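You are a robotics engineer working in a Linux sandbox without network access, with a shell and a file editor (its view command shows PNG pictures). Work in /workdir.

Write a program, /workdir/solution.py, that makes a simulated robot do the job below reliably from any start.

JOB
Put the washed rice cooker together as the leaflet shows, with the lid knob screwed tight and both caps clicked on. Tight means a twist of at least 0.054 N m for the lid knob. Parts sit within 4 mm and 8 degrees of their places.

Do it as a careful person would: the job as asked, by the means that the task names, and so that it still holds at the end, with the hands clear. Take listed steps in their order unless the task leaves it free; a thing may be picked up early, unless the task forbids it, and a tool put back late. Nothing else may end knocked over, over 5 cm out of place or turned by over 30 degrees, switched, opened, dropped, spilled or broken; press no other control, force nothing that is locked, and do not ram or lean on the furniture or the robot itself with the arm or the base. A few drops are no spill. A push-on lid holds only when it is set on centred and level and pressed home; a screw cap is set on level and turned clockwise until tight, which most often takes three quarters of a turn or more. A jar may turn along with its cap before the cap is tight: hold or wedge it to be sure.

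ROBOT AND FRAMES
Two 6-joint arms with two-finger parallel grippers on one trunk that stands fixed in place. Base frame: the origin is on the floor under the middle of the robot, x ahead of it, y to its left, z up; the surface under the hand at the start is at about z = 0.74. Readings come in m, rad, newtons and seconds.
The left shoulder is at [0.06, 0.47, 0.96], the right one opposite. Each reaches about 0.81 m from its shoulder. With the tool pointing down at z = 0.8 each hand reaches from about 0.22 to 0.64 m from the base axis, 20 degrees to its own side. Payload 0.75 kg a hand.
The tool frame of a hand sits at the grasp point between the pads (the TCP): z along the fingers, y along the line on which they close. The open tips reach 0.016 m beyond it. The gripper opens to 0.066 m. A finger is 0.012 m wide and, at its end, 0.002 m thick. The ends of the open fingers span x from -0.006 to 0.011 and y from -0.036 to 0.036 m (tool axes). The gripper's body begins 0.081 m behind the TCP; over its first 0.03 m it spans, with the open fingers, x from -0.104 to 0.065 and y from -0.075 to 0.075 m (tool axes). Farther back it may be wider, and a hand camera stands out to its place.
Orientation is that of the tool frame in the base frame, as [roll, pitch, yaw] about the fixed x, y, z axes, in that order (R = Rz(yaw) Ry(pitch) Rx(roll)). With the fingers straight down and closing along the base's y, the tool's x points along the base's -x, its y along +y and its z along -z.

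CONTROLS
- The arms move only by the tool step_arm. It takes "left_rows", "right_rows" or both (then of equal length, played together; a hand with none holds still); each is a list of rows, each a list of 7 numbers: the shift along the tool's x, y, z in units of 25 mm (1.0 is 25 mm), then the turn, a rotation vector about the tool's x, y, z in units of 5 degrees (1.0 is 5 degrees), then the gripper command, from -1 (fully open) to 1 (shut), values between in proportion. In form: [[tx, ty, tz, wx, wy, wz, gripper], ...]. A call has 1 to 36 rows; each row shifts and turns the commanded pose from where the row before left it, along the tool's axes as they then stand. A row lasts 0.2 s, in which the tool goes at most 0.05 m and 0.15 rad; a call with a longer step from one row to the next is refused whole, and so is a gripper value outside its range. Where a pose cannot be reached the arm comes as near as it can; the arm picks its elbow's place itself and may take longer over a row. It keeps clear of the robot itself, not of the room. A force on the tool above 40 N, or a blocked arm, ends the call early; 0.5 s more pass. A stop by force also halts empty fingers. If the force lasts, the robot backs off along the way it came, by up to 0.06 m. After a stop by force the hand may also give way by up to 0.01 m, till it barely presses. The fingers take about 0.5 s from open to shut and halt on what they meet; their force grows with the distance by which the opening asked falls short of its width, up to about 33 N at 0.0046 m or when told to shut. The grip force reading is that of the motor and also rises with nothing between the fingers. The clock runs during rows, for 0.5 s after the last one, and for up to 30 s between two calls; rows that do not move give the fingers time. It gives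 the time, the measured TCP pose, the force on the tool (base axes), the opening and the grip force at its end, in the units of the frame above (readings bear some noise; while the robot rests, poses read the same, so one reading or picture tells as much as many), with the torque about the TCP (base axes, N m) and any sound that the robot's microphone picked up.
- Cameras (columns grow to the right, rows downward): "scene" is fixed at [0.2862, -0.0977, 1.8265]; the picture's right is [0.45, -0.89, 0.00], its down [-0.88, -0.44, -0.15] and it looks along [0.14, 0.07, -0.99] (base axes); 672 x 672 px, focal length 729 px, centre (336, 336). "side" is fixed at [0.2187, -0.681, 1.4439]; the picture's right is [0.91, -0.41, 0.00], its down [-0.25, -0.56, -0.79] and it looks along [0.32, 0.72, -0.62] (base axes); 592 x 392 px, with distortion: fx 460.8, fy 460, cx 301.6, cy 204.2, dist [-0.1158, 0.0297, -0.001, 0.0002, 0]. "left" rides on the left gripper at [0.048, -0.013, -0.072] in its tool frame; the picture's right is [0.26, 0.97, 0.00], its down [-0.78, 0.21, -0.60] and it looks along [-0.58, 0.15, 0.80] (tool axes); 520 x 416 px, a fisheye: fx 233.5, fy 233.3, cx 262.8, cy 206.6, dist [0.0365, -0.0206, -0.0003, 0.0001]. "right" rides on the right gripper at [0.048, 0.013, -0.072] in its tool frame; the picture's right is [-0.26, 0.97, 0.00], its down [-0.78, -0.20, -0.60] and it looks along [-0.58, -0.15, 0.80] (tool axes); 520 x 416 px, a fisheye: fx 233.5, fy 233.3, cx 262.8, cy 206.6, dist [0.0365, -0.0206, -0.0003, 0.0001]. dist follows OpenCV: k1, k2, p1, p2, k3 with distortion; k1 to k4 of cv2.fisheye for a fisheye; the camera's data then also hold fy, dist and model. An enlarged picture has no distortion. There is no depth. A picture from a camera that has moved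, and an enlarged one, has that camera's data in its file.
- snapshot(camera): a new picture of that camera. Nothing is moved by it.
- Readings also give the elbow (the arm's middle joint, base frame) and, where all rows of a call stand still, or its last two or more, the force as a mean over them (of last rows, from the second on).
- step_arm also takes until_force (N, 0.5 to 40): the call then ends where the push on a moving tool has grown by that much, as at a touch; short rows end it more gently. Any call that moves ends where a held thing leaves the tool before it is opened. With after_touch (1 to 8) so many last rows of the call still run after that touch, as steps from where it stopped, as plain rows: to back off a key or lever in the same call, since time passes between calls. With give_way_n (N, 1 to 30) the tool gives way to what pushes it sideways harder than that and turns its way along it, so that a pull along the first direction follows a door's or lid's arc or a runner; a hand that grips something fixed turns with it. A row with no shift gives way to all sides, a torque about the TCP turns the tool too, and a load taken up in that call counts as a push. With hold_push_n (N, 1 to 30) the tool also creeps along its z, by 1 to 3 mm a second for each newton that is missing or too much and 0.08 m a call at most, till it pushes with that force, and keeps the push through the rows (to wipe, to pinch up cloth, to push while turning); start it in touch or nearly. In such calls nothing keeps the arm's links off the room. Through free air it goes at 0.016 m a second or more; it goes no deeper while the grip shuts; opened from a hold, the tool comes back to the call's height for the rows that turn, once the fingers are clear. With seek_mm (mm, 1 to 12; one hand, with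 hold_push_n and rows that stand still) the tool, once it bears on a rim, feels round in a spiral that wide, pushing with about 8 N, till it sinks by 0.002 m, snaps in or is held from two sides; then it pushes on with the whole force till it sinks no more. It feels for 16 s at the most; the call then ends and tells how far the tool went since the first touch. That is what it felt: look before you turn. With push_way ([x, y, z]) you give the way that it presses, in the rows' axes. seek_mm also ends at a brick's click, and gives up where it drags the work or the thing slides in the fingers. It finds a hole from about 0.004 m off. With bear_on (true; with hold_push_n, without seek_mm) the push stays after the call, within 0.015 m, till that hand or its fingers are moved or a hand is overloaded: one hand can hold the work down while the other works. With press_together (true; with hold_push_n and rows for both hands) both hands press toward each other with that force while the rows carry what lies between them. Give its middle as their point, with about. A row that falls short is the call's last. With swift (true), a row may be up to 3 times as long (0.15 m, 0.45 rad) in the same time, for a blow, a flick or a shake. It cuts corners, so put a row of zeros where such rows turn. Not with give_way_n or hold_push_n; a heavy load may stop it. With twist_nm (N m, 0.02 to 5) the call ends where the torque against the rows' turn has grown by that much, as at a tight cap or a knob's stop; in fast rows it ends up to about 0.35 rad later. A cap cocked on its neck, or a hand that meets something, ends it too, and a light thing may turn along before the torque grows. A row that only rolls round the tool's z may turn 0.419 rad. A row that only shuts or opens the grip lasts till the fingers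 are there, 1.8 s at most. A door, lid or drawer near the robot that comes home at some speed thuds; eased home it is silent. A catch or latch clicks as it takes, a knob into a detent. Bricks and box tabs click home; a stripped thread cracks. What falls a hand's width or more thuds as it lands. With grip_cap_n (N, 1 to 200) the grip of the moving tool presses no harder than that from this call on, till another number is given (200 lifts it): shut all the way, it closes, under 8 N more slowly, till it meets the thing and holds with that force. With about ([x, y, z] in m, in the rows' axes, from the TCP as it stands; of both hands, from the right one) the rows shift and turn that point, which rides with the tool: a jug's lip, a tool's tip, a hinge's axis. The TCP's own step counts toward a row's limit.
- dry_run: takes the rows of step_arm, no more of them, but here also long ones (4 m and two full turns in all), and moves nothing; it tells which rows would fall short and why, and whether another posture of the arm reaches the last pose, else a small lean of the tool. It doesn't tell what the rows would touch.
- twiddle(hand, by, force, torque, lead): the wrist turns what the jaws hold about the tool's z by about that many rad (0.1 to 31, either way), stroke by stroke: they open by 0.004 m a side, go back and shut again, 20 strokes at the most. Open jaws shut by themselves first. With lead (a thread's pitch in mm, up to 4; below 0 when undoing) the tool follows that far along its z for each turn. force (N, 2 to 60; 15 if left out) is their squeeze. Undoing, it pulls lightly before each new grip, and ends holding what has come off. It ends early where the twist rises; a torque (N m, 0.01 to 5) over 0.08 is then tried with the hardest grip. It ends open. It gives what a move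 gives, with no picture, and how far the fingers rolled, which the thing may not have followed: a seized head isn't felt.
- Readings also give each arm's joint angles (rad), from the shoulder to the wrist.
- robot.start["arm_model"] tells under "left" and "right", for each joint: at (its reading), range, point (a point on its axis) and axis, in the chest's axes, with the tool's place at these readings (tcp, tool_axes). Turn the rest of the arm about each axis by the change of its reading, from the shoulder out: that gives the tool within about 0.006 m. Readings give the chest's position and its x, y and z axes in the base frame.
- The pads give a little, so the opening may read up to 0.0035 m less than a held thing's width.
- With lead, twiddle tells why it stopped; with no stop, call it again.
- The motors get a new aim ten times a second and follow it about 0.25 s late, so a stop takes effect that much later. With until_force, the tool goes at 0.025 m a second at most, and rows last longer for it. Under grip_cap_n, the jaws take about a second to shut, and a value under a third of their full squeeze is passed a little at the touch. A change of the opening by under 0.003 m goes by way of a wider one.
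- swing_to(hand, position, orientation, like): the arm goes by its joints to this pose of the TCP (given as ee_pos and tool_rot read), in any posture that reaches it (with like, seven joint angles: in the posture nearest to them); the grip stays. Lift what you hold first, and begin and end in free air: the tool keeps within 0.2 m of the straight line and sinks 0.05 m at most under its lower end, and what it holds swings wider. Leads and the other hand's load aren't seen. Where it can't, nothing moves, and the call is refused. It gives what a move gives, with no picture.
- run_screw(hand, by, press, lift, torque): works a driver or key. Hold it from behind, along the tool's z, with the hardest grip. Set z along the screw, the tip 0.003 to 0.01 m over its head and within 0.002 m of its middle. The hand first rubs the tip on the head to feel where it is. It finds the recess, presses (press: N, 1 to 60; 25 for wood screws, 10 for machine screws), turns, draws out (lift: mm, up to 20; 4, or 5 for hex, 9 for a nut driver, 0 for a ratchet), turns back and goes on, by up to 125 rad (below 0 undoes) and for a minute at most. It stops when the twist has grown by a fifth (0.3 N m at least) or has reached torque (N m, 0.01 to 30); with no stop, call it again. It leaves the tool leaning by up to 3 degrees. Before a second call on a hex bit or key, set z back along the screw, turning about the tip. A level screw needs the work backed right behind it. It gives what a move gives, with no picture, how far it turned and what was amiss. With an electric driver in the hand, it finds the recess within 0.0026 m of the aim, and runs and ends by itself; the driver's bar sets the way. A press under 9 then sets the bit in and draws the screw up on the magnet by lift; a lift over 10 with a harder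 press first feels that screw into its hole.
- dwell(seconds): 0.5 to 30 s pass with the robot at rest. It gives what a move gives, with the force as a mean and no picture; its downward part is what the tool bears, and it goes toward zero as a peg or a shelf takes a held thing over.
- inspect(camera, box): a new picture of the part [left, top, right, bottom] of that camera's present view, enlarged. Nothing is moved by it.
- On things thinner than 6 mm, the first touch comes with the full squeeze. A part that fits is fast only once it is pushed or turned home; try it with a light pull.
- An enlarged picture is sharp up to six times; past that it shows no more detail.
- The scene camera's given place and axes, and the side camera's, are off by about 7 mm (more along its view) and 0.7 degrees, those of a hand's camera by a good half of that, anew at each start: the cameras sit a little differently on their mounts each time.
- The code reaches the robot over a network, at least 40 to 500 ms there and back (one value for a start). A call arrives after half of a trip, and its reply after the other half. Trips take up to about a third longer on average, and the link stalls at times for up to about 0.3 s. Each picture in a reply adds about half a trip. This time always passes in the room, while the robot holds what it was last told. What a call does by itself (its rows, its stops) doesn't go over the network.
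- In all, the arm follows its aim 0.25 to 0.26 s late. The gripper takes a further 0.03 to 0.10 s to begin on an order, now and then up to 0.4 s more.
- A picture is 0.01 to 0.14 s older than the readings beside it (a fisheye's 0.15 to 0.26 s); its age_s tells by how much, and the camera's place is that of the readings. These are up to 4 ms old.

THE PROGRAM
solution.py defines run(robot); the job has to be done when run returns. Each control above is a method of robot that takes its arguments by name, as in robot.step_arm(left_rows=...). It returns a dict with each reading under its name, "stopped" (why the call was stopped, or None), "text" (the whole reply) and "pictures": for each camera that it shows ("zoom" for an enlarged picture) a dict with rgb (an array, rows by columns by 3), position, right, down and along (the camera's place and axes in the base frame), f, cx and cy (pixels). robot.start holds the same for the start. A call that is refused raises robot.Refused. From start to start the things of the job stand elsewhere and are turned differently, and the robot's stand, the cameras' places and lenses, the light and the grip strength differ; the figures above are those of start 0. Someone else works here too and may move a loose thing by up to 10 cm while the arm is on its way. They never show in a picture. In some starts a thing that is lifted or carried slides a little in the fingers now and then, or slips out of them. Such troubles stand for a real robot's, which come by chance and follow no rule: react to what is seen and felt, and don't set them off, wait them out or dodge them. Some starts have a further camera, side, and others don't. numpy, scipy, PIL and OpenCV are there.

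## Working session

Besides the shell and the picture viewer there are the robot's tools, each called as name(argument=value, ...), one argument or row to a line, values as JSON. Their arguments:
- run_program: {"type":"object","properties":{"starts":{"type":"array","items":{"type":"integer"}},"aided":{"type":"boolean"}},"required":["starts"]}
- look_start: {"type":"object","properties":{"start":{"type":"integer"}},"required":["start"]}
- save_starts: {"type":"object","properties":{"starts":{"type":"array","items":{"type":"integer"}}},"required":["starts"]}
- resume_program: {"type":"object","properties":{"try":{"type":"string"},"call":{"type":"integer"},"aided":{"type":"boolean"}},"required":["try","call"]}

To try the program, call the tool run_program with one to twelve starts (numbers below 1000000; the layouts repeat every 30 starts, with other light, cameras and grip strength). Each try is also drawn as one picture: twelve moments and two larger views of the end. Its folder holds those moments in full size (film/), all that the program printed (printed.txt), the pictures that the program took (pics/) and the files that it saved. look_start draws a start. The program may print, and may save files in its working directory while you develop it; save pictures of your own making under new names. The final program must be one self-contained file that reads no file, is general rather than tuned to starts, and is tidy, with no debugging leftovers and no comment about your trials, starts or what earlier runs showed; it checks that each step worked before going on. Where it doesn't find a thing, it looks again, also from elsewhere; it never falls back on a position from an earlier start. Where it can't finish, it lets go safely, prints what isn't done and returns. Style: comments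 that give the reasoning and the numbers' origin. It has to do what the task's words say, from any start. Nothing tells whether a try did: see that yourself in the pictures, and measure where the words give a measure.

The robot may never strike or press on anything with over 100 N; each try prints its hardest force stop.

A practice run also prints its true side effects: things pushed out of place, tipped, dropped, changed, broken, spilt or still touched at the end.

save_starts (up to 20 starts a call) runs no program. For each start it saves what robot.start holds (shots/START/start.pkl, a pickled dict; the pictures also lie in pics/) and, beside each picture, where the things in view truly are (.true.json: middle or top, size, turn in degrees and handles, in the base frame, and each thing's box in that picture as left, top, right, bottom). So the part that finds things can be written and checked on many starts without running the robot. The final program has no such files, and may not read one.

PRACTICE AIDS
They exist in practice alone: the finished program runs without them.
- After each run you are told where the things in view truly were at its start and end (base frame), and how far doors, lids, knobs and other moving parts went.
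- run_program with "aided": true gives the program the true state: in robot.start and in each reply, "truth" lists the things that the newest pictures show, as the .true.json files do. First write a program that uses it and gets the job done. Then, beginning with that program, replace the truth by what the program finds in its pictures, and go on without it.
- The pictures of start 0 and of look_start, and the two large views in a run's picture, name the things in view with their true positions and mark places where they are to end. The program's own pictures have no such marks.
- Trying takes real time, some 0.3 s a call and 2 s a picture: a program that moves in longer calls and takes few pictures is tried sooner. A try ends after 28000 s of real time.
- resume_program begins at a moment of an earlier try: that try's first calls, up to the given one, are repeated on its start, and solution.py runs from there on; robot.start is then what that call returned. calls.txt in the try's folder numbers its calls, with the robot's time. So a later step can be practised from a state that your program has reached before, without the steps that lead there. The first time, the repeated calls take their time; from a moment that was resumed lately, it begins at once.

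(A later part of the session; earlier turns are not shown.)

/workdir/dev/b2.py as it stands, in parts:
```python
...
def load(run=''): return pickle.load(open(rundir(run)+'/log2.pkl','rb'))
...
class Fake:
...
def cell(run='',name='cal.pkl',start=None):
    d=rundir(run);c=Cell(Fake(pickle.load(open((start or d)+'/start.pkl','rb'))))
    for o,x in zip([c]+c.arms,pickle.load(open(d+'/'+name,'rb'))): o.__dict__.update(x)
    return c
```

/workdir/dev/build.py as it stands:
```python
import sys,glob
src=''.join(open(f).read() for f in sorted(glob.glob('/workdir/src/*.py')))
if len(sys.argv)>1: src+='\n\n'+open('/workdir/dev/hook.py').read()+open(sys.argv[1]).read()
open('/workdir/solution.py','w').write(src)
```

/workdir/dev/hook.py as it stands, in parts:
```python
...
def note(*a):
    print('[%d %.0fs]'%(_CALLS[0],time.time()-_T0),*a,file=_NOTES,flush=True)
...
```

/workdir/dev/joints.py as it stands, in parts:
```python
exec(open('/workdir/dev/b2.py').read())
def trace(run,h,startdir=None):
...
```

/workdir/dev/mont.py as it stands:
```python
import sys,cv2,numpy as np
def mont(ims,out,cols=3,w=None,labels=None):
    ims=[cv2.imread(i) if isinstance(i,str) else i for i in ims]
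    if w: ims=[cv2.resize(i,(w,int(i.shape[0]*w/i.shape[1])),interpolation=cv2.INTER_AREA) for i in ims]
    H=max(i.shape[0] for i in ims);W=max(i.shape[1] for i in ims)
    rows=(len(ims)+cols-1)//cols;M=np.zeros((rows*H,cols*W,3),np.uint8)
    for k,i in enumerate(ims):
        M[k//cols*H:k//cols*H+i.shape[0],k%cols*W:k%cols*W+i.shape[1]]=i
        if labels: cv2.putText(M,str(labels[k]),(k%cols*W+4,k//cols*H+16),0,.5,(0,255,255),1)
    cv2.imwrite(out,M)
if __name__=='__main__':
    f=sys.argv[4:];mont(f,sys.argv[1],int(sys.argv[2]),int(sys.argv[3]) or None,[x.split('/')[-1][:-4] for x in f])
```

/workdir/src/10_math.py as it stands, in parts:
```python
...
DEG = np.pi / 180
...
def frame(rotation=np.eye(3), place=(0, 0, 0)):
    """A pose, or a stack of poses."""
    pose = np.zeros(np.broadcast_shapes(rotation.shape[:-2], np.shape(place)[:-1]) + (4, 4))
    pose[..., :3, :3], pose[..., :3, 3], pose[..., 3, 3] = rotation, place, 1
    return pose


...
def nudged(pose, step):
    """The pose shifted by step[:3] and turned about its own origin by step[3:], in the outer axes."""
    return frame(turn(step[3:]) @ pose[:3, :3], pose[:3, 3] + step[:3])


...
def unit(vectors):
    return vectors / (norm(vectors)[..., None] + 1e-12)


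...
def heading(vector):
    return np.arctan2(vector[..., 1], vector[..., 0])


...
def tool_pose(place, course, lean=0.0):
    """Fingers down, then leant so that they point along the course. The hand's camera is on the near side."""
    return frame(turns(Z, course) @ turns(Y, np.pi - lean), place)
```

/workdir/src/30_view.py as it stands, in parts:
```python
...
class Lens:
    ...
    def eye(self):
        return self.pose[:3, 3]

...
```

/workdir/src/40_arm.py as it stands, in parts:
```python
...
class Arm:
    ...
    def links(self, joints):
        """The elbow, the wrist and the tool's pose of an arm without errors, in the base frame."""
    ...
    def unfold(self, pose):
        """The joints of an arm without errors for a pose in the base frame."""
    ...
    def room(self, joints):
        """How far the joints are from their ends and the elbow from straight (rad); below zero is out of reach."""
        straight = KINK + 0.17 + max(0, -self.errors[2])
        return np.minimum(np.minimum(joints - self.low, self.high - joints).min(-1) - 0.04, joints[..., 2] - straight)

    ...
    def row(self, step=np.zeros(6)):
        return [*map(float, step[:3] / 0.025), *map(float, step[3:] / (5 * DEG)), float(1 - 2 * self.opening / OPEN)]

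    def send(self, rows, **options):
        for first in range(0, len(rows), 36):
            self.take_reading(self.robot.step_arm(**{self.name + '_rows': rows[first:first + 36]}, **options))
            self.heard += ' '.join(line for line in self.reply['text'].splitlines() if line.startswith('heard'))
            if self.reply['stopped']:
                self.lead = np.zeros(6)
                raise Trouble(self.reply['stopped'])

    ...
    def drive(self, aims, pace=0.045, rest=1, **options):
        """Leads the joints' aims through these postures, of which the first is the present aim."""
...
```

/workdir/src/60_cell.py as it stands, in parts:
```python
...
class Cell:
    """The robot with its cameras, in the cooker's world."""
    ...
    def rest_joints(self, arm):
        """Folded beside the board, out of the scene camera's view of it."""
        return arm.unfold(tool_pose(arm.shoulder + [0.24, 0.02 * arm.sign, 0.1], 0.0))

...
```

```bash
cd /workdir && cat > exp/e10.py <<'E'
def experiment(robot):
    c=Cell(robot);rng=np.random.default_rng(2);D=[]
    C={a.name:a.unfold(frame(np.diag([-1.,1,-1]),a.read_pose[:3,3])) for a in c.arms}
    def go(a,Q,rest=2):
        path=np.vstack([C[a.name]]+list(Q));path=np.vstack([path[0]]+[np.linspace(p,q,int(abs(p-q).max()/.02)+2)[1:] for p,q in zip(path,path[1:])]);a.drive(path,rest=rest);C[a.name]=path[-1]
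    for a in c.arms: go(a,[c.rest_joints(a)])
    d=np.array([25,80,50,50,50,50])*1e-3
    for a in c.arms:
        for i in range(12):
            while 1:
                p=np.array([rng.uniform(.28,.62),rng.uniform(-.05,.35)*-a.sign,rng.uniform(.93,1.02)]);T=tool_pose(p,heading(p-a.shoulder)+rng.uniform(-1,1),rng.uniform(0,55)*DEG)
                q=a.unfold(T)
                if a.room(q)>.12: break
            s=rng.choice([-1,1],6)
            for k in (1,-1):
                go(a,[q-d*s*k],0);go(a,[q],0);j0=a.joints;a.send([a.row()]*2);D.append((a.name,q,s*k,j0,a.joints))
                if 'short' in a.reply['text']: note('short')
        go(a,[c.rest_joints(a)])
    pickle.dump(D,open('D.pkl','wb'))
E
python3 dev/build.py exp/e10.py
```

```text
(no output)
```

run_program(
  starts=[1,2],
  aided=true,
)

```text
start 1: the program ran to its end; ended at 174 s after 148 calls; force stops 0; side effects: none; picture: runs/023_start1/film.png
truly, at the start (base frame, m): inner pot middle [0.586, 0.279, 0.789], turned -90.0 degrees; steam basket middle [0.367, 0.26, 0.768], turned 88.0 degrees; cooker lid middle [0.619, -0.143, 0.769], turned -80.0 degrees; drip cup middle [0.35, 0.136, 0.769], turned 101.0 degrees; paddle holder middle [0.499, -0.248, 0.771], turned 86.0 degrees; rice paddle middle [0.406, -0.222, 0.824], turned -90.0 degrees; lid knob middle [0.324, -0.206, 0.756], turned -74.0 degrees; vent cap middle [0.506, -0.089, 0.757], turned -121.0 degrees; switch cap middle [0.33, 0.081, 0.754], turned 55.0 degrees; tamari flask middle [0.366, -0.355, 0.756], turned -87.0 degrees; mirin flask middle [0.441, -0.355, 0.756], turned -94.0 degrees; walnut board middle [0.501, 0.054, 0.761], turned -90.0 degrees; rice cooker middle [0.551, 0.065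, 0.802], turned -90.0 degrees; starch packet middle [0.521, -0.353, 0.758], turned -85.0 degrees; sesame tin middle [0.606, -0.31, 0.759], turned -82.0 degrees
truly, at the end (base frame, m): inner pot middle [0.586, 0.279, 0.789], turned -90.0 degrees; steam basket middle [0.367, 0.26, 0.768], turned 88.0 degrees; cooker lid middle [0.619, -0.143, 0.769], turned -80.0 degrees; drip cup middle [0.35, 0.136, 0.769], turned 101.0 degrees; paddle holder middle [0.499, -0.248, 0.771], turned 86.0 degrees; rice paddle middle [0.406, -0.222, 0.824], turned -90.0 degrees; lid knob middle [0.324, -0.206, 0.756], turned -74.0 degrees; vent cap middle [0.506, -0.089, 0.757], turned -121.0 degrees; switch cap middle [0.33, 0.081, 0.754], turned 55.0 degrees; tamari flask middle [0.366, -0.355, 0.756], turned -87.0 degrees; brown carton left bottom flap middle [0.386, -0.525, 0.748], turned to 0.0 degrees (shut 90.0, open 0.0); brown carton front bottom flap middle [0.382, -0.555, 0.742], turned to 0.0 degrees (shut 90.0, open 0.0); mirin flask middle [0.441, -0.355, 0.756], turned -94.0 degrees; dinner tray middle [0.444, 0.534, 0.749], turned -90.0 degrees; brown carton left wall middle [0.466, -0.525, 0.748], turned to 2.0 degrees (shut 90.0, open 0.0); brown carton middle [0.466, -0.555, 0.742], turned -90.0 degrees
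truly, parts that move: brown carton left bottom flap turns from 90 (shut) to 0 (open) degrees: 0 at the start, 0 to 0 on the way, 0 at the end; brown carton front bottom flap turns from 90 (shut) to 0 (open) degrees: 0 at the start, 0 to 0 on the way, 0 at the end; brown carton left wall turns from 90 (shut) to 0 (open) degrees: 2 at the start, 2 to 2 on the way, 2 at the end; brown carton left top flap turns from 90 (shut) to 0 (open) degrees: 0 at the start, 0 to 0 on the way, 0 at the end; brown carton front top flap turns from 90 (shut) to 0 (open) degrees: 0 at the start, 0 to 0 on the way, 0 at the end

start 2: the program ran to its end; ended at 174 s after 148 calls; force stops 0; side effects: none; picture: runs/023_start2/film.png
truly, at the start (base frame, m): inner pot middle [0.586, 0.279, 0.789], turned -90.0 degrees; steam basket middle [0.419, 0.279, 0.768], turned -90.0 degrees; cooker lid middle [0.542, -0.163, 0.769], turned -35.0 degrees; drip cup middle [0.413, -0.013, 0.769], turned -124.0 degrees; paddle holder middle [0.392, -0.063, 0.771], turned -93.0 degrees; rice paddle middle [0.406, -0.222, 0.824], turned -90.0 degrees; lid knob middle [0.324, -0.158, 0.757], turned 102.0 degrees; vent cap middle [0.414, -0.189, 0.757], turned -32.0 degrees; switch cap middle [0.356, 0.08, 0.757], turned 114.0 degrees; walnut board middle [0.501, 0.054, 0.761], turned -90.0 degrees; rice cooker middle [0.551, 0.065, 0.802], turned -90.0 degrees; tamari flask middle [0.366, -0.355, 0.756], turned -87.0 degrees; mirin flask middle [0.441, -0.355, 0.756], turned -94.0 degrees
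truly, at the end (base frame, m): inner pot middle [0.586, 0.279, 0.789], turned -90.0 degrees; steam basket middle [0.419, 0.279, 0.768], turned -90.0 degrees; cooker lid middle [0.542, -0.163, 0.769], turned -35.0 degrees; drip cup middle [0.413, -0.013, 0.769], turned -124.0 degrees; paddle holder middle [0.392, -0.063, 0.771], turned -93.0 degrees; rice paddle middle [0.406, -0.222, 0.824], turned -90.0 degrees; lid knob middle [0.324, -0.158, 0.757], turned 102.0 degrees; vent cap middle [0.414, -0.189, 0.757], turned -32.0 degrees; switch cap middle [0.356, 0.08, 0.757], turned 114.0 degrees; tamari flask middle [0.366, -0.355, 0.756], turned -87.0 degrees; brown carton left bottom flap middle [0.386, -0.525, 0.748], turned to 0.0 degrees (shut 90.0, open 0.0); brown carton front bottom flap middle [0.382, -0.555, 0.742], turned to 0.0 degrees (shut 90.0, open 0.0); mirin flask middle [0.441, -0.355, 0.756], turned -94.0 degrees; dinner tray middle [0.444, 0.534, 0.749], turned -90.0 degrees; brown carton left wall middle [0.466, -0.525, 0.748], turned to 2.0 degrees (shut 90.0, open 0.0); brown carton middle [0.466, -0.555, 0.742], turned -90.0 degrees
truly, parts that move: brown carton left bottom flap turns from 90 (shut) to 0 (open) degrees: 0 at the start, 0 to 0 on the way, 0 at the end; brown carton front bottom flap turns from 90 (shut) to 0 (open) degrees: 0 at the start, 0 to 0 on the way, 0 at the end; brown carton left wall turns from 90 (shut) to 0 (open) degrees: 2 at the start, 2 to 2 on the way, 2 at the end; brown carton left top flap turns from 90 (shut) to 0 (open) degrees: 0 at the start, 0 to 0 on the way, 0 at the end; brown carton front top flap turns from 90 (shut) to 0 (open) degrees: 0 at the start, 0 to 0 on the way, 0 at the end
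```

```bash
cd /workdir && tail -n 3 runs/023*/notes.txt; stat -c '%y %n' runs/023*/start.pkl runs/023*/D.pkl; cat > t1.py <<'E'
exec(open('/workdir/dev/b2.py').read())
D=[];keys=[]
for d in sorted(glob.glob('runs/023*')):
    c=Cell(Fake(pickle.load(open(d+'/start.pkl','rb'))))
    for h,q,s,j0,j1 in pickle.load(open(d+'/D.pkl','rb')):
        if (d,h) not in keys: keys.append((d,h))
        D.append((keys.index((d,h)),c.arms[h=='right'],q,s,j0,j1))
print('after-move',np.percentile([(j1-j0)*s*1e3 for k,a,q,s,j0,j1 in D],[10,50,90],axis=0))
def feats(a,q):
    e,w,T=a.links(q);r=unit((w-a.shoulder)*[1,1,0]);t=T[:3,3]
    ax=[(a.links(q+1e-6*np.eye(6)[j])[2][2,3]-T[2,3])/1e-6 for j in range(6)]
    return (e-a.shoulder)@r,(w-a.shoulder)@r,(t-a.shoulder)@r,-np.array(ax)
F=[feats(a,q) for _,a,q,*_ in D]
def model(p,f,s):
    xe,xw,xt,lev=f
    g1=p[0]*xe+p[1]*xw+p[2]*xt;g2=p[3]*(xw-xe)+p[4]*(xt-xe)
    sag=np.array([0,g1,g2,p[5]*lev[3],p[6]*lev[4],0])
    play=np.array([p[7],p[8]+p[9]*abs(g1),p[10]+p[11]*abs(g2),p[12],p[13],p[14]])
    return -sag+play*s+np.r_[0,p[15],p[16],0,p[17],0]
def res(x,full=False):
    R=[]
    for (k,a,q,s,j0,j1),f in zip(D,F):
        R.append((a.unfold(nudged(np.eye(4),x[18+6*k:24+6*k]*1e-3)@a.links(q)[2])-j1)*1e3-model(x,f,s))
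    return np.array(R) if full else np.r_[np.ravel(R),x[15:18]*1,x[18:]*.2]
x=least_squares(res,np.r_[np.ones(15)*5,np.zeros(3+24)],loss='soft_l1',f_scale=3).x
print(x[:7],x[7:15].round(2).tolist(),x[15:18]);print(x[18:].reshape(4,6));R=res(x,1)
print(np.percentile(R,[5,25,50,75,95],axis=0))
P=[(D[i+1][5]-D[i][5])*D[i][3]*500 for i in range(0,len(D),2)];print('play',np.percentile(P,[10,50,90],axis=0))
print(sorted((round(F[2*i][1],2),round(p[1])) for i,p in enumerate(P)))
E
python3 t1.py 2>&1 | sed 's/np.float64//g'
```

```text
==> runs/023_start1/notes.txt <==
[148 100s] end

==> runs/023_start2/notes.txt <==
[148 99s] end
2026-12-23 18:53:24.348642218 +0000 runs/023_start1/start.pkl
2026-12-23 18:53:24.544642226 +0000 runs/023_start2/start.pkl
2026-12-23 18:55:04.379388260 +0000 runs/023_start1/D.pkl
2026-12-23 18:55:03.668068191 +0000 runs/023_start2/D.pkl
after-move [[-0.2  0.6 -0.1 -0.4 -0.9 -1.1]
 [ 0.7  1.9  1.8  1.5  1.4  0.5]
 [ 1.9  3.7  4.6  4.8  5.   3.4]]
[15.  18.4 17.3 -7.8  6.8 20.3 18. ] [2.04, 4.93, 0.73, 5.71, 4.58, 2.31, 3.56, 3.05] [-0.3  0.7 -2.7]
[[-0.5 -1.3  4.6 -2.6 -0.6 -1.3]
 [-0.6  1.2  4.5  2.5 -0.2  1.5]
 [-1.6 -3.2  6.7 -1.9  1.   1.4]
 [-2.7 -0.1  5.5  1.9  1.6  2.1]]
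[[ -5.9  -5.9 -10.1  -5.6 -10.7  -6. ]
 [ -1.7  -2.9  -3.9  -2.1  -3.7  -2. ]
 [ -0.1  -0.2   0.2   0.1  -0.2   0.6]
 [  2.    3.1   3.6   1.9   3.2   3.6]
 [  6.    9.    7.    5.2   8.    8. ]]
play [[-0.5 11.6  1.7 -0.8 -0.7 -0.3]
 [ 2.2 16.8  7.   2.7  3.2  2.8]
 [ 4.9 21.9 12.3  4.6  8.2  6.9]]
[((0.2), 3), ((0.2), 13), ((0.25), 9), ((0.25), 15), ((0.26), 10), ((0.26), 11), ((0.28), 15), ((0.28), 18), ((0.31), 15), ((0.31), 17), ((0.33), 12), ((0.33), 21), ((0.34), 14), ((0.34), 17), ((0.34), 17), ((0.34), 17), ((0.35), 12), ((0.35), 12), ((0.35), 15), ((0.35), 17), ((0.35), 17), ((0.35), 20), ((0.36), 12), ((0.36), 16), ((0.39), 16), ((0.39), 22), ((0.41), 12), ((0.41), 17), ((0.41), 19), ((0.41), 20), ((0.43), 16), ((0.43), 23), ((0.44), 17), ((0.44), 19), ((0.45), 15), ((0.45), 20), ((0.47), 12), ((0.47), 20), ((0.47), 20), ((0.47), 25), ((0.48), 19), ((0.48), 19), ((0.5), 18), ((0.5), 21), ((0.53), 19), ((0.53), 27), ((0.55), 24), ((0.55), 26)]
```

```bash
cd /workdir && ls && wc -l src/*.py dev/*.py && cat src/10_math.py src/20_shape.py src/30_view.py
```

```text
dev
exp
pics
runs
shots
solution.py
src
start0
t1.py
t2.py
t3.py
t4.py
t5.py
t6.py
t7.py
t8.py
t9.py
v
  100 src/10_math.py
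  165 src/20_shape.py
  210 src/30_view.py
  285 src/40_arm.py
   70 src/50_things.py
   64 src/55_room.py
  142 src/60_cell.py
  167 src/70_plan.py
  123 src/80_job.py
   35 dev/b2.py
   36 dev/ba.py
   36 dev/base.py
    4 dev/build.py
   80 dev/hook.py
   19 dev/joints.py
   83 dev/kin.py
   19 dev/models.py
   12 dev/mont.py
    4 dev/pick.py
    5 dev/show.py
   28 dev/sim.py
    5 dev/tr.py
   15 dev/truth.py
 1707 total
import copy
import itertools

import cv2
import numpy as np
from scipy.optimize import least_squares, nnls
from scipy.spatial import ConvexHull
from scipy.spatial.transform import Rotation

MM = 1e-3
DEG = np.pi / 180
X, Y, Z = np.eye(3)


# ---------------------------------------------------------------- poses

def turn(vector):
    return cv2.Rodrigues(np.asarray(vector, float))[0]


def turn_vector(matrix):
    return Rotation.from_matrix(matrix[:3, :3]).as_rotvec()


def turns(axis, angles):
    """Rotation matrices about one axis."""
    cross = np.cross(np.eye(3), axis)
    angles = np.asarray(angles, float)[..., None, None]
    return np.eye(3) + np.sin(angles) * cross + (1 - np.cos(angles)) * (cross @ cross)


def frame(rotation=np.eye(3), place=(0, 0, 0)):
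    """A pose, or a stack of poses."""
    pose = np.zeros(np.broadcast_shapes(rotation.shape[:-2], np.shape(place)[:-1]) + (4, 4))
    pose[..., :3, :3], pose[..., :3, 3], pose[..., 3, 3] = rotation, place, 1
    return pose


def shift(vector):
    return frame(place=vector)


def spin(vector):
    return frame(turn(vector))


def inverse(pose):
    back = pose[..., :3, :3].swapaxes(-1, -2)
    return frame(back, -(back @ pose[..., :3, 3:])[..., 0])


def carry(pose, points):
    if pose.ndim > 2:
        return points @ pose[..., :3, :3].swapaxes(-1, -2) + pose[..., None, :3, 3]
    return np.asarray(points, float) @ pose[:3, :3].T + pose[:3, 3]


def nudged(pose, step):
    """The pose shifted by step[:3] and turned about its own origin by step[3:], in the outer axes."""
    return frame(turn(step[3:]) @ pose[:3, :3], pose[:3, 3] + step[:3])


def gap(a, b):
    """The step that takes pose a to pose b (see nudged)."""
    return np.r_[b[:3, 3] - a[:3, 3], turn_vector(b[:3, :3] @ a[:3, :3].T)]


def norm(vectors):
    return np.linalg.norm(vectors, axis=-1)


def unit(vectors):
    return vectors / (norm(vectors)[..., None] + 1e-12)


def dot(a, b):
    return (a * b).sum(-1)


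def heading(vector):
    return np.arctan2(vector[..., 1], vector[..., 0])


def wrap(angle, period=2 * np.pi):
    return (angle + period / 2) % period - period / 2


def tilt(pose):
    return np.arccos(np.clip(pose[..., 2, 2], -1, 1))



def between(a, b, count):
    """Poses on the straight way from a to b, without a."""
    return np.array([nudged(a, gap(a, b) * share) for share in np.arange(1, count + 1) / count])


def tool_pose(place, course, lean=0.0):
    """Fingers down, then leant so that they point along the course. The hand's camera is on the near side."""
    return frame(turns(Z, course) @ turns(Y, np.pi - lean), place)

# ---------------------------------------------------------------- shapes

def cuboid(x0, x1, y0, y1, z0, z1):
    return [[(x0, y0, z), (x1, y0, z), (x1, y1, z), (x0, y1, z)] for z in (z0, z1)]


class Shape:
    """A rigid thing as the edges that a picture shows of it and the solids that hide them.

    Sizes are given in mm. An edge sample is a row of: point, tangent, the normals of the two faces
    that meet there, and the radius to which the edge is rounded.
    """

    def __init__(self):
        self.edges, self.blocks, self.cones, self.turned = np.zeros((0, 13)), [], [], []
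        self.skin = np.zeros((0, 3))  # points on its surface

    def add_edge(self, points, tangent, face_a, face_b, radius):
        columns = [np.broadcast_to(c, points.shape) for c in (points, tangent, face_a, face_b)]
        self.edges = np.vstack([self.edges, np.column_stack(columns + [np.full(len(points), radius)])])

    def convex(self, ends, radius, spacing, sign):
        """Adds the edges of the solid between two like polygons and gives its planes."""
        a, b = np.array(ends, float) * MM
        n = len(a)
        faces = [a, b] + [np.array([a[i], a[(i + 1) % n], b[(i + 1) % n], b[i]]) for i in range(n)]
        normals = [unit(np.cross(f[1] - f[0], f[2] - f[0]) * 1e6) for f in faces]
        normals = [m * np.sign(m @ (f[0] - np.vstack([a, b]).mean(0))) for m, f in zip(normals, faces)]
        for i in range(n if spacing else 0):
            j = (i + 1) % n
            for p, q, f, g in ((a[i], a[j], 0, i + 2), (b[i], b[j], 1, i + 2), (a[j], b[j], i + 2, j + 2)):
                count = max(1, int(norm(q - p) / MM / spacing + 0.37))
                share = 0.08 + 0.84 * (np.arange(count) + 0.5) / count
                self.add_edge(p + share[:, None] * (q - p), unit(q - p), sign * normals[f], sign * normals[g],
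                              radius * MM)
        return np.array([[*m, m @ f[0]] for m, f in zip(normals, faces)])

    def block(self, ends, radius=0.0, hollow=None, spacing=1.5):
        outer = self.convex(ends, radius, spacing, 1)
        inner = None
        if hollow is not None:
            inner = self.convex(hollow, 0, spacing, -1)
            # The hollow's mouth lies in a face of the block, which is one of the faces at its edges.
            for plane in outer:
                for columns in (slice(6, 9), slice(9, 12)):
                    at_mouth = abs(self.edges[:, :3] @ plane[:3] - plane[3]) < 1e-6
                    self.edges[at_mouth & (self.edges[:, columns] @ plane[:3] < -0.999), columns] = plane[:3]
                inner[abs(inner - plane).max(1) < 1e-6, 3] += 1
            inner[:, 3] += 0.05 * MM
        self.blocks.append((outer, inner))
        low, high = np.array(ends, float) * MM
        rings = np.linspace(low, high, 5)
        self.skin = np.vstack([self.skin, np.linspace(rings, np.roll(rings, 1, 1), 4, False).reshape(-1, 3)])
        return self

    def hull(self, points):
        """A solid that only hides things."""
        self.blocks.append((ConvexHull(np.array(points, float) * MM).equations * [1, 1, 1, -1], None))
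        return self

    def lathe(self, profile, at=(0, 0), count=48):
        """A turned solid about z. The profile (r, z, rounding) runs outward below and inward on top.

        A corner without a rounding shows no usable edge.
        """
        corners = np.array([p[:2] for p in profile], float) * MM
        along = unit(np.diff(corners, axis=0) * 1e3)
        outward = np.column_stack([along[:, 1], -along[:, 0]])
        angle = np.arange(count) * 2 * np.pi / count
        radial = np.column_stack([np.cos(angle), np.sin(angle), 0 * angle])
        middle = np.array([*at, 0]) * MM
        for i in range(1, len(profile) - 1):
            if len(profile[i]) == 3:
                faces = [radial * r + Z * z for r, z in outward[i - 1:i + 1]]
                self.add_edge(middle + radial * corners[i, 0] + Z * corners[i, 1], np.cross(Z, radial), *faces,
                              profile[i][2] * MM)
        self.cones += [(middle, *p, *q) for p, q in zip(corners, corners[1:])]
        self.turned.append((middle, np.vstack([corners[:1] * [0, 1], corners, corners[-1:] * [0, 1]])))
        self.skin = np.vstack([self.skin] + [middle + r * radial[::count // 16] + z * Z for r, z in corners if r])
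        return self

    def distance(self, points):
        """From each point to the solid, below zero inside. Off a block's corners it comes out a little short."""
        least = np.full(len(points), np.inf)
        for outer, inner in self.blocks:
            away = (points @ outer[:, :3].T - outer[:, 3]).max(1)
            if inner is not None:
                away = np.maximum(away, (inner[:, 3] - points @ inner[:, :3].T).min(1))
            least = np.minimum(least, away)
        for middle, corners in self.turned:
            r, z = norm(points[:, :2] - middle[:2]), points[:, 2]
            square, inside = np.full(len(points), np.inf), np.zeros(len(points), bool)
            for (r0, z0), (dr, dz) in zip(corners, np.diff(corners, axis=0)):
                if dr or dz:
                    share = np.clip(((r - r0) * dr + (z - z0) * dz) / (dr * dr + dz * dz), 0, 1)
                    square = np.minimum(square, (r - r0 - share * dr) ** 2 + (z - z0 - share * dz) ** 2)
                if dz:
                    inside ^= ((z > z0) != (z > z0 + dz)) & (r < r0 + (z - z0) * dr / dz)
            least = np.minimum(least, np.where(inside, -1, 1) * np.sqrt(square))
        return least

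    def hides(self, eye, points):
        ray = points - eye
        end = 1 - 0.3 * MM / norm(ray)
        hidden = np.zeros(len(points), bool)

        def span(planes):
            rate = ray @ planes[:, :3].T + 1e-12
            meet = (planes[:, 3] - planes[:, :3] @ eye) / rate
            return (np.where(rate < 0, meet, 0).max(1).clip(0),
                    np.minimum(np.where(rate > 0, meet, 1).min(1), end))

        for outer, inner in self.blocks:
            enter, leave = span(outer)
            hit = enter < leave
            if inner is not None:
                free_from, free_to = span(inner)
                hit &= (free_from > enter) | (free_to < leave)
            hidden |= hit
        for middle, r0, z0, r1, z1 in self.cones:
            start = eye - middle
            if abs(z1 - z0) < 1e-6:
                t = (z0 - start[2]) / (ray[:, 2] + 1e-12)
                r = norm(start[:2] + t[:, None] * ray[:, :2])
                hidden |= (t > 0) & (t < end) & ((r - r0) * (r - r1) < 0)
                continue
            slope = (r1 - r0) / (z1 - z0)
            r_start, r_rate = r0 + slope * (start[2] - z0), slope * ray[:, 2]
            a = dot(ray[:, :2], ray[:, :2]) - r_rate ** 2 + 1e-15
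            b = ray[:, :2] @ start[:2] - r_start * r_rate
            square = b * b - a * (start[:2] @ start[:2] - r_start ** 2)
            for root in (-1, 1):
                t = (-b + root * np.sqrt(abs(square))) / a
                z = start[2] + t * ray[:, 2]
                hidden |= (square > 0) & (t > 0) & (t < end) & ((z - z0) * (z - z1) < 0)
        return hidden

    def outline(self, eye):
        """Edge points and tangents as seen from the eye, a point just outside of each, and whether
        the edge faces the eye at all and is a border of the silhouette."""
        point, tangent, a, b, radius = np.split(self.edges, [3, 6, 9, 12], axis=1)
        sight = unit(point - eye)
        shows_a, shows_b = dot(a, sight) < 0, dot(b, sight) < 0
        middle = unit(a + b)
        # On a rounded edge the silhouette lies where the sight line grazes the rounding.
        graze = unit(np.cross(tangent, sight))
        graze *= np.sign(dot(graze, middle))[:, None]
        border = shows_a != shows_b
        seen = point + radius * (np.where(border[:, None], graze, middle) - middle / dot(middle, a)[:, None])
        rows = [(seen, tangent, point + 0.15 * MM * middle, shows_a | shows_b, border)]
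        for centre, r0, z0, r1, z1 in self.cones:
            if z1 - z0 > max(2 * abs(r1 - r0), 4 * MM) and min(r0, r1) > 0:
                start = eye - centre
                cosine = (r0 + (r1 - r0) / (z1 - z0) * (start[2] - z0)) / (norm(start[:2]) + 1e-9)
                share = np.linspace(0.2, 0.8, int(np.clip((z1 - z0) / (2 * MM) + 0.37, 3, 10)))[:, None]
                for side in (-1, 1):
                    angle = heading(start) + side * np.arccos(np.clip(cosine, -1, 1))
                    radial = np.array([np.cos(angle), np.sin(angle), 0])
                    low, high = centre + r0 * radial + z0 * Z, centre + r1 * radial + z1 * Z
                    line = low + share * (high - low)
                    there = np.full(len(line), abs(cosine) < 0.95)
                    rows.append((line, 0 * line + unit(high - low), line + 0.15 * MM * radial, there, there))
        return [np.concatenate(column) for column in zip(*rows)]


# ---------------------------------------------------------------- pictures

PIXEL_ORIGIN = 0.5  # the cameras' data count from a pixel's corner, arrays from its middle
EDGE_STEP = 0.12  # a step in brightness of this share counts as half an edge


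class Lens:
    """A camera's projection and its pose in the world."""

    def __init__(self, picture):
        self.size = np.array(picture['rgb'].shape[1::-1])
        self.focal = np.array([picture['f'], picture.get('fy', picture['f'])])
        self.centre = np.array([picture['cx'], picture['cy']]) - PIXEL_ORIGIN
        self.fisheye = picture.get('model') == 'fisheye'
        self.dist = np.array(picture.get('dist', np.zeros(5)), float)
        axes = np.column_stack([picture['right'], picture['down'], picture['along']])
        self.pose = frame(Rotation.from_matrix(axes).as_matrix(), picture['position'])

    @property
    def eye(self):
        return self.pose[:3, 3]

    def pixels(self, points):
        local = (points - self.eye) @ self.pose[:3, :3]
        k = self.dist
        if self.fisheye:
            off_axis = norm(local[..., :2]) + 1e-12
            angle = np.arctan2(off_axis, local[..., 2])
            flat = local[..., :2] * (angle * np.polyval([*k[3::-1], 1], angle ** 2) / off_axis)[..., None]
        else:
            flat = local[..., :2] / np.maximum(local[..., 2:], 1e-4)
            flat = flat * np.polyval([k[1], k[0], 1], np.minimum(dot(flat, flat), 1.5))[..., None]
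        return flat * self.focal + self.centre

    def rays(self, pixels):
        """Sight lines through pixels of a picture without distortion."""
        flat = (np.asarray(pixels, float) - self.centre) / self.focal
        return np.concatenate([flat, np.ones_like(flat[..., :1])], -1) @ self.pose[:3, :3].T

    def on_level(self, pixels, height):
        ray = self.rays(pixels)
        return self.eye + ray * ((height - self.eye[2]) / ray[..., 2:])

    def box_around(self, point, radius):
        """The square of the picture that holds a ball, moved inside the borders; None if the ball is out of view."""
        middle = self.pixels(point)
        if (point - self.eye) @ self.pose[:3, 2] < 0.01 or not self.shows(middle):
            return None
        half = np.clip(self.focal[0] * np.arctan(radius / norm(point - self.eye)), 20, self.size.min() / 2 - 1)
        middle = np.clip(middle, half, self.size - half)
        return [int(b) for b in (*(middle - half), *(middle + half))]

    def shows(self, pixels, margin=3):
        inside = ((pixels > margin) & (pixels < self.size - 1 - margin)).all(-1)
        if self.fisheye:
            inside &= norm(pixels - self.centre) < 1.08 * self.focal[0]  # the picture's round border
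        return inside


def sample(image, pixels):
    flat = np.ascontiguousarray(pixels.reshape(len(pixels), -1, 2), np.float32)
    values = cv2.remap(image, flat, None, cv2.INTER_LINEAR, borderMode=cv2.BORDER_REPLICATE)
    return values.reshape(pixels.shape[:-1] + image.shape[2:])


class View(Lens):
    """A picture prepared for finding edges. `screens` lists (shape, pose) of what may stand in the way."""

    def __init__(self, picture):
        super().__init__(picture)
        self.rgb = np.ascontiguousarray(picture['rgb'])
        self.screens = []
        # In the logarithm an edge in shadow is as strong as in the light; the offset keeps the grain down.
        self.tone = np.log(cv2.GaussianBlur(self.rgb.astype(np.float32), (0, 0), 0.8) + 14)
        self.blurred = {}

    def slopes(self, blur):
        """Gradients along columns and rows, of the brightness and of two colour differences."""
        if blur not in self.blurred:
            mix = np.array([[0.33, 0.34, 0.33], [1.0, -1.0, 0], [0.4, 0.4, -0.8]], np.float32)
            image = cv2.GaussianBlur(self.tone @ mix.T, (0, 0), blur)
            scale = np.hypot(blur, 1.2) * 2.5 / 8  # a sharp step of 1 then gives a slope of about 1
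            self.blurred[blur] = [cv2.Sobel(image, -1, 1 - i, i, scale=scale) for i in (0, 1)]
        return self.blurred[blur]

    def strength(self, pixels, normals, blur):
        """How clearly an edge with these normals shows at these pixels, from 0 to nearly 1."""
        by_x, by_y = (sample(s, pixels) for s in self.slopes(blur))
        normals = normals.reshape(len(normals), *[1] * (pixels.ndim - 2), 2).astype(np.float32)
        across = norm(by_x * normals[..., :1] + by_y * normals[..., 1:])
        along = norm(by_y * normals[..., :1] - by_x * normals[..., 1:])
        step = np.maximum(across - along, 0)
        return step / (step + EDGE_STEP)

    def edges(self, shape, pose, spacing=3.0):
        """The visible edge samples of a shape: their index, world points, pixels and normals in the picture."""
        eye = carry(inverse(pose), self.eye)
        point, tangent, outside, facing, _ = shape.outline(eye)
        world = carry(pose, point)
        pixels = self.pixels(world)
        index = np.flatnonzero(facing & self.shows(pixels))
        index = index[~shape.hides(eye, outside[index])]
        for other, place in self.screens:
            if other is not shape and len(index):
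                back = inverse(place)
                index = index[~other.hides(carry(back, self.eye), carry(back @ pose, outside[index]))]
        along = unit(self.pixels(world[index] + 1e-4 * tangent[index] @ pose[:3, :3].T) - pixels[index])
        # Samples that crowd in the picture tell nothing new.
        cell = np.column_stack([pixels[index] // spacing, abs(along[:, 0]) > 0.7])
        first = np.sort(np.unique(cell, axis=0, return_index=True)[1])
        index, along = index[first], along[first]
        return index, world[index], pixels[index], along[:, ::-1] * [1, -1]

    def match(self, pixels, normals, reach):
        """For each sample: the offset along its normal to the likeliest edge within reach, and its strength."""
        blur = 0.7 if reach < 7 else 1.5 if reach < 16 else 3.0
        offsets = np.linspace(-reach, reach, 25)
        lines = pixels[:, None] + offsets[:, None] * normals[:, None]
        aside = normals[:, None, ::-1] * [1, -1] * (1 + blur)
        profile = sum(self.strength(lines + k * aside, normals, blur) for k in (-1, 0, 1)) / 3
        left, here, right = profile[:, :-2], profile[:, 1:-1], profile[:, 2:]
        worth = here * ((here >= left) & (here > right)) * np.exp(-1.5 * (offsets[1:-1] / reach) ** 2)
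        best = np.arange(len(pixels)), worth.argmax(1)
        between = (right - left)[best] / (2 * (2 * here - left - right)[best] + 1e-9)
        return offsets[1:-1][best[1]] + np.clip(between, -0.5, 0.5) * reach / 12, here[best] * (worth[best] > 0)

    def rates(self, world, normals, origin):
        """Pixels along each normal per step (see nudged) of a pose with this origin."""
        here = self.pixels(world)
        by_shift = np.column_stack([dot(self.pixels(world + 1e-5 * axis) - here, normals) for axis in (X, Y, Z)]) / 1e-5
        return np.hstack([by_shift, np.cross(world - origin, by_shift)])

    def scale(self, point):
        """Pixels per metre at that point."""
        return self.focal[0] / norm(point - self.eye)


class Fit:
    """A pose found in pictures: how well the edges agree (0 to 1) and what they tell of it (an inverse covariance)."""

    def __init__(self, pose, score, info, count):
        self.pose, self.score, self.info, self.count = pose, score, info, count


def doubts(pose, pivot, sizes):
    """The spread (see refine) of a pose that may shift along the pivot's axes and turn about them by these sizes."""
    axes = pivot[:3, :3].T
    steps = np.block([[axes, 0 * axes], [np.cross(axes, pose[:3, 3] - pivot[:3, 3]), axes]])
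    return steps.T * sizes


def refine(views, shape, pose, spread, reaches=(12, 8, 5, 3, 3), anchor=None):
    """Moves a shape (or one for each view) onto the edges in the views.

    `spread` is the doubt about the anchor pose: 3 shifts and 3 turns, or six likely steps as columns.
    """
    shapes = shape if isinstance(shape, list) else [shape] * len(views)
    anchor = pose if anchor is None else anchor
    spread = np.diag(spread) if np.ndim(spread) == 1 else spread
    prior = np.linalg.inv(spread @ spread.T)
    info, weight = np.zeros((6, 6)), np.zeros(0)
    for reach in reaches:
        rows = []
        for view, shape in zip(views, shapes):
            _, world, pixels, normals = view.edges(shape, pose)
            if len(world):
                rows.append((view.rates(world, normals, pose[:3, 3]), *view.match(pixels, normals, reach)))
        if not rows:
            return Fit(pose, 0.0, info, 0)
        rates, offsets, strength = (np.concatenate(column) for column in zip(*rows))
        step, pull = np.zeros(6), prior @ gap(pose, anchor)
        for width in (1.0, 0.6, 0.4, 0.3, 0.3):
            weight = strength / (1 + ((offsets - rates @ step) / max(width * reach, 1.2)) ** 2) ** 2
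            # Neighbouring samples share their error, so all of them count as some 40 with a pixel of noise.
            trust = weight * min(1, 80 / len(weight)) / max(1, reach / 5) ** 2
            info = rates.T @ (rates * trust[:, None])
            step = np.linalg.solve(info + prior, rates.T @ (offsets * trust) + pull)
        pose = nudged(pose, step)
    return Fit(pose, weight.mean(), info, len(weight))


def slides(view, shape, pose, radius, count=3, level=False):
    """The best few poses among shifts of up to `radius` across the view (or along the level, as on a table)."""
    _, world, pixels, normals = view.edges(shape, pose, spacing=6)
    if len(world) < 6:
        return []
    keep = np.unique(np.linspace(0, len(world) - 1, 160).astype(int))
    middle = world.mean(0)
    span = max(radius * view.scale(middle), 4)
    pitch = max(span / 24, 2.0)
    ticks = np.arange(-int(span / pitch), int(span / pitch) + 1) * pitch
    moves = np.stack(np.meshgrid(ticks, ticks), -1)
    blur = 1.5 if pitch < 3 else 3.0 if pitch < 6 else 5.0
    worth = view.strength(pixels[keep, None, None] + moves, normals[keep], blur).mean(0)
    peaks = np.argwhere(worth >= cv2.dilate(worth, np.ones((3, 3))))
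    peaks = peaks[np.argsort(-worth[tuple(peaks.T)])[:count]]
    basis = np.array([X, Y]) if level else np.linalg.svd((middle - view.eye)[None])[2][1:]
    rate = (view.pixels(middle + 1e-4 * basis) - view.pixels(middle)) / 1e-4
    return [(worth[tuple(p)], shift(moves[tuple(p)] @ np.linalg.inv(rate) @ basis) @ pose) for p in peaks]


def locate(views, shape, guesses, spread, radius, count=3, level=False):
    """The best fit of a shape near any of the guessed poses. The search runs in the first view."""
    starts = [s for guess in guesses for s in slides(views[0], shape, guess, radius, count, level)]
    starts = [pose for _, pose in sorted(starts, key=lambda s: -s[0])[:count]] or guesses[:1]
    fits = [refine(views, shape, start, spread, (14, 9, 6, 4)) for start in starts]
    best = max(fits, key=lambda f: f.score)
    return refine(views, shape, best.pose, spread, (5, 3, 3), anchor=starts[fits.index(best)])
```

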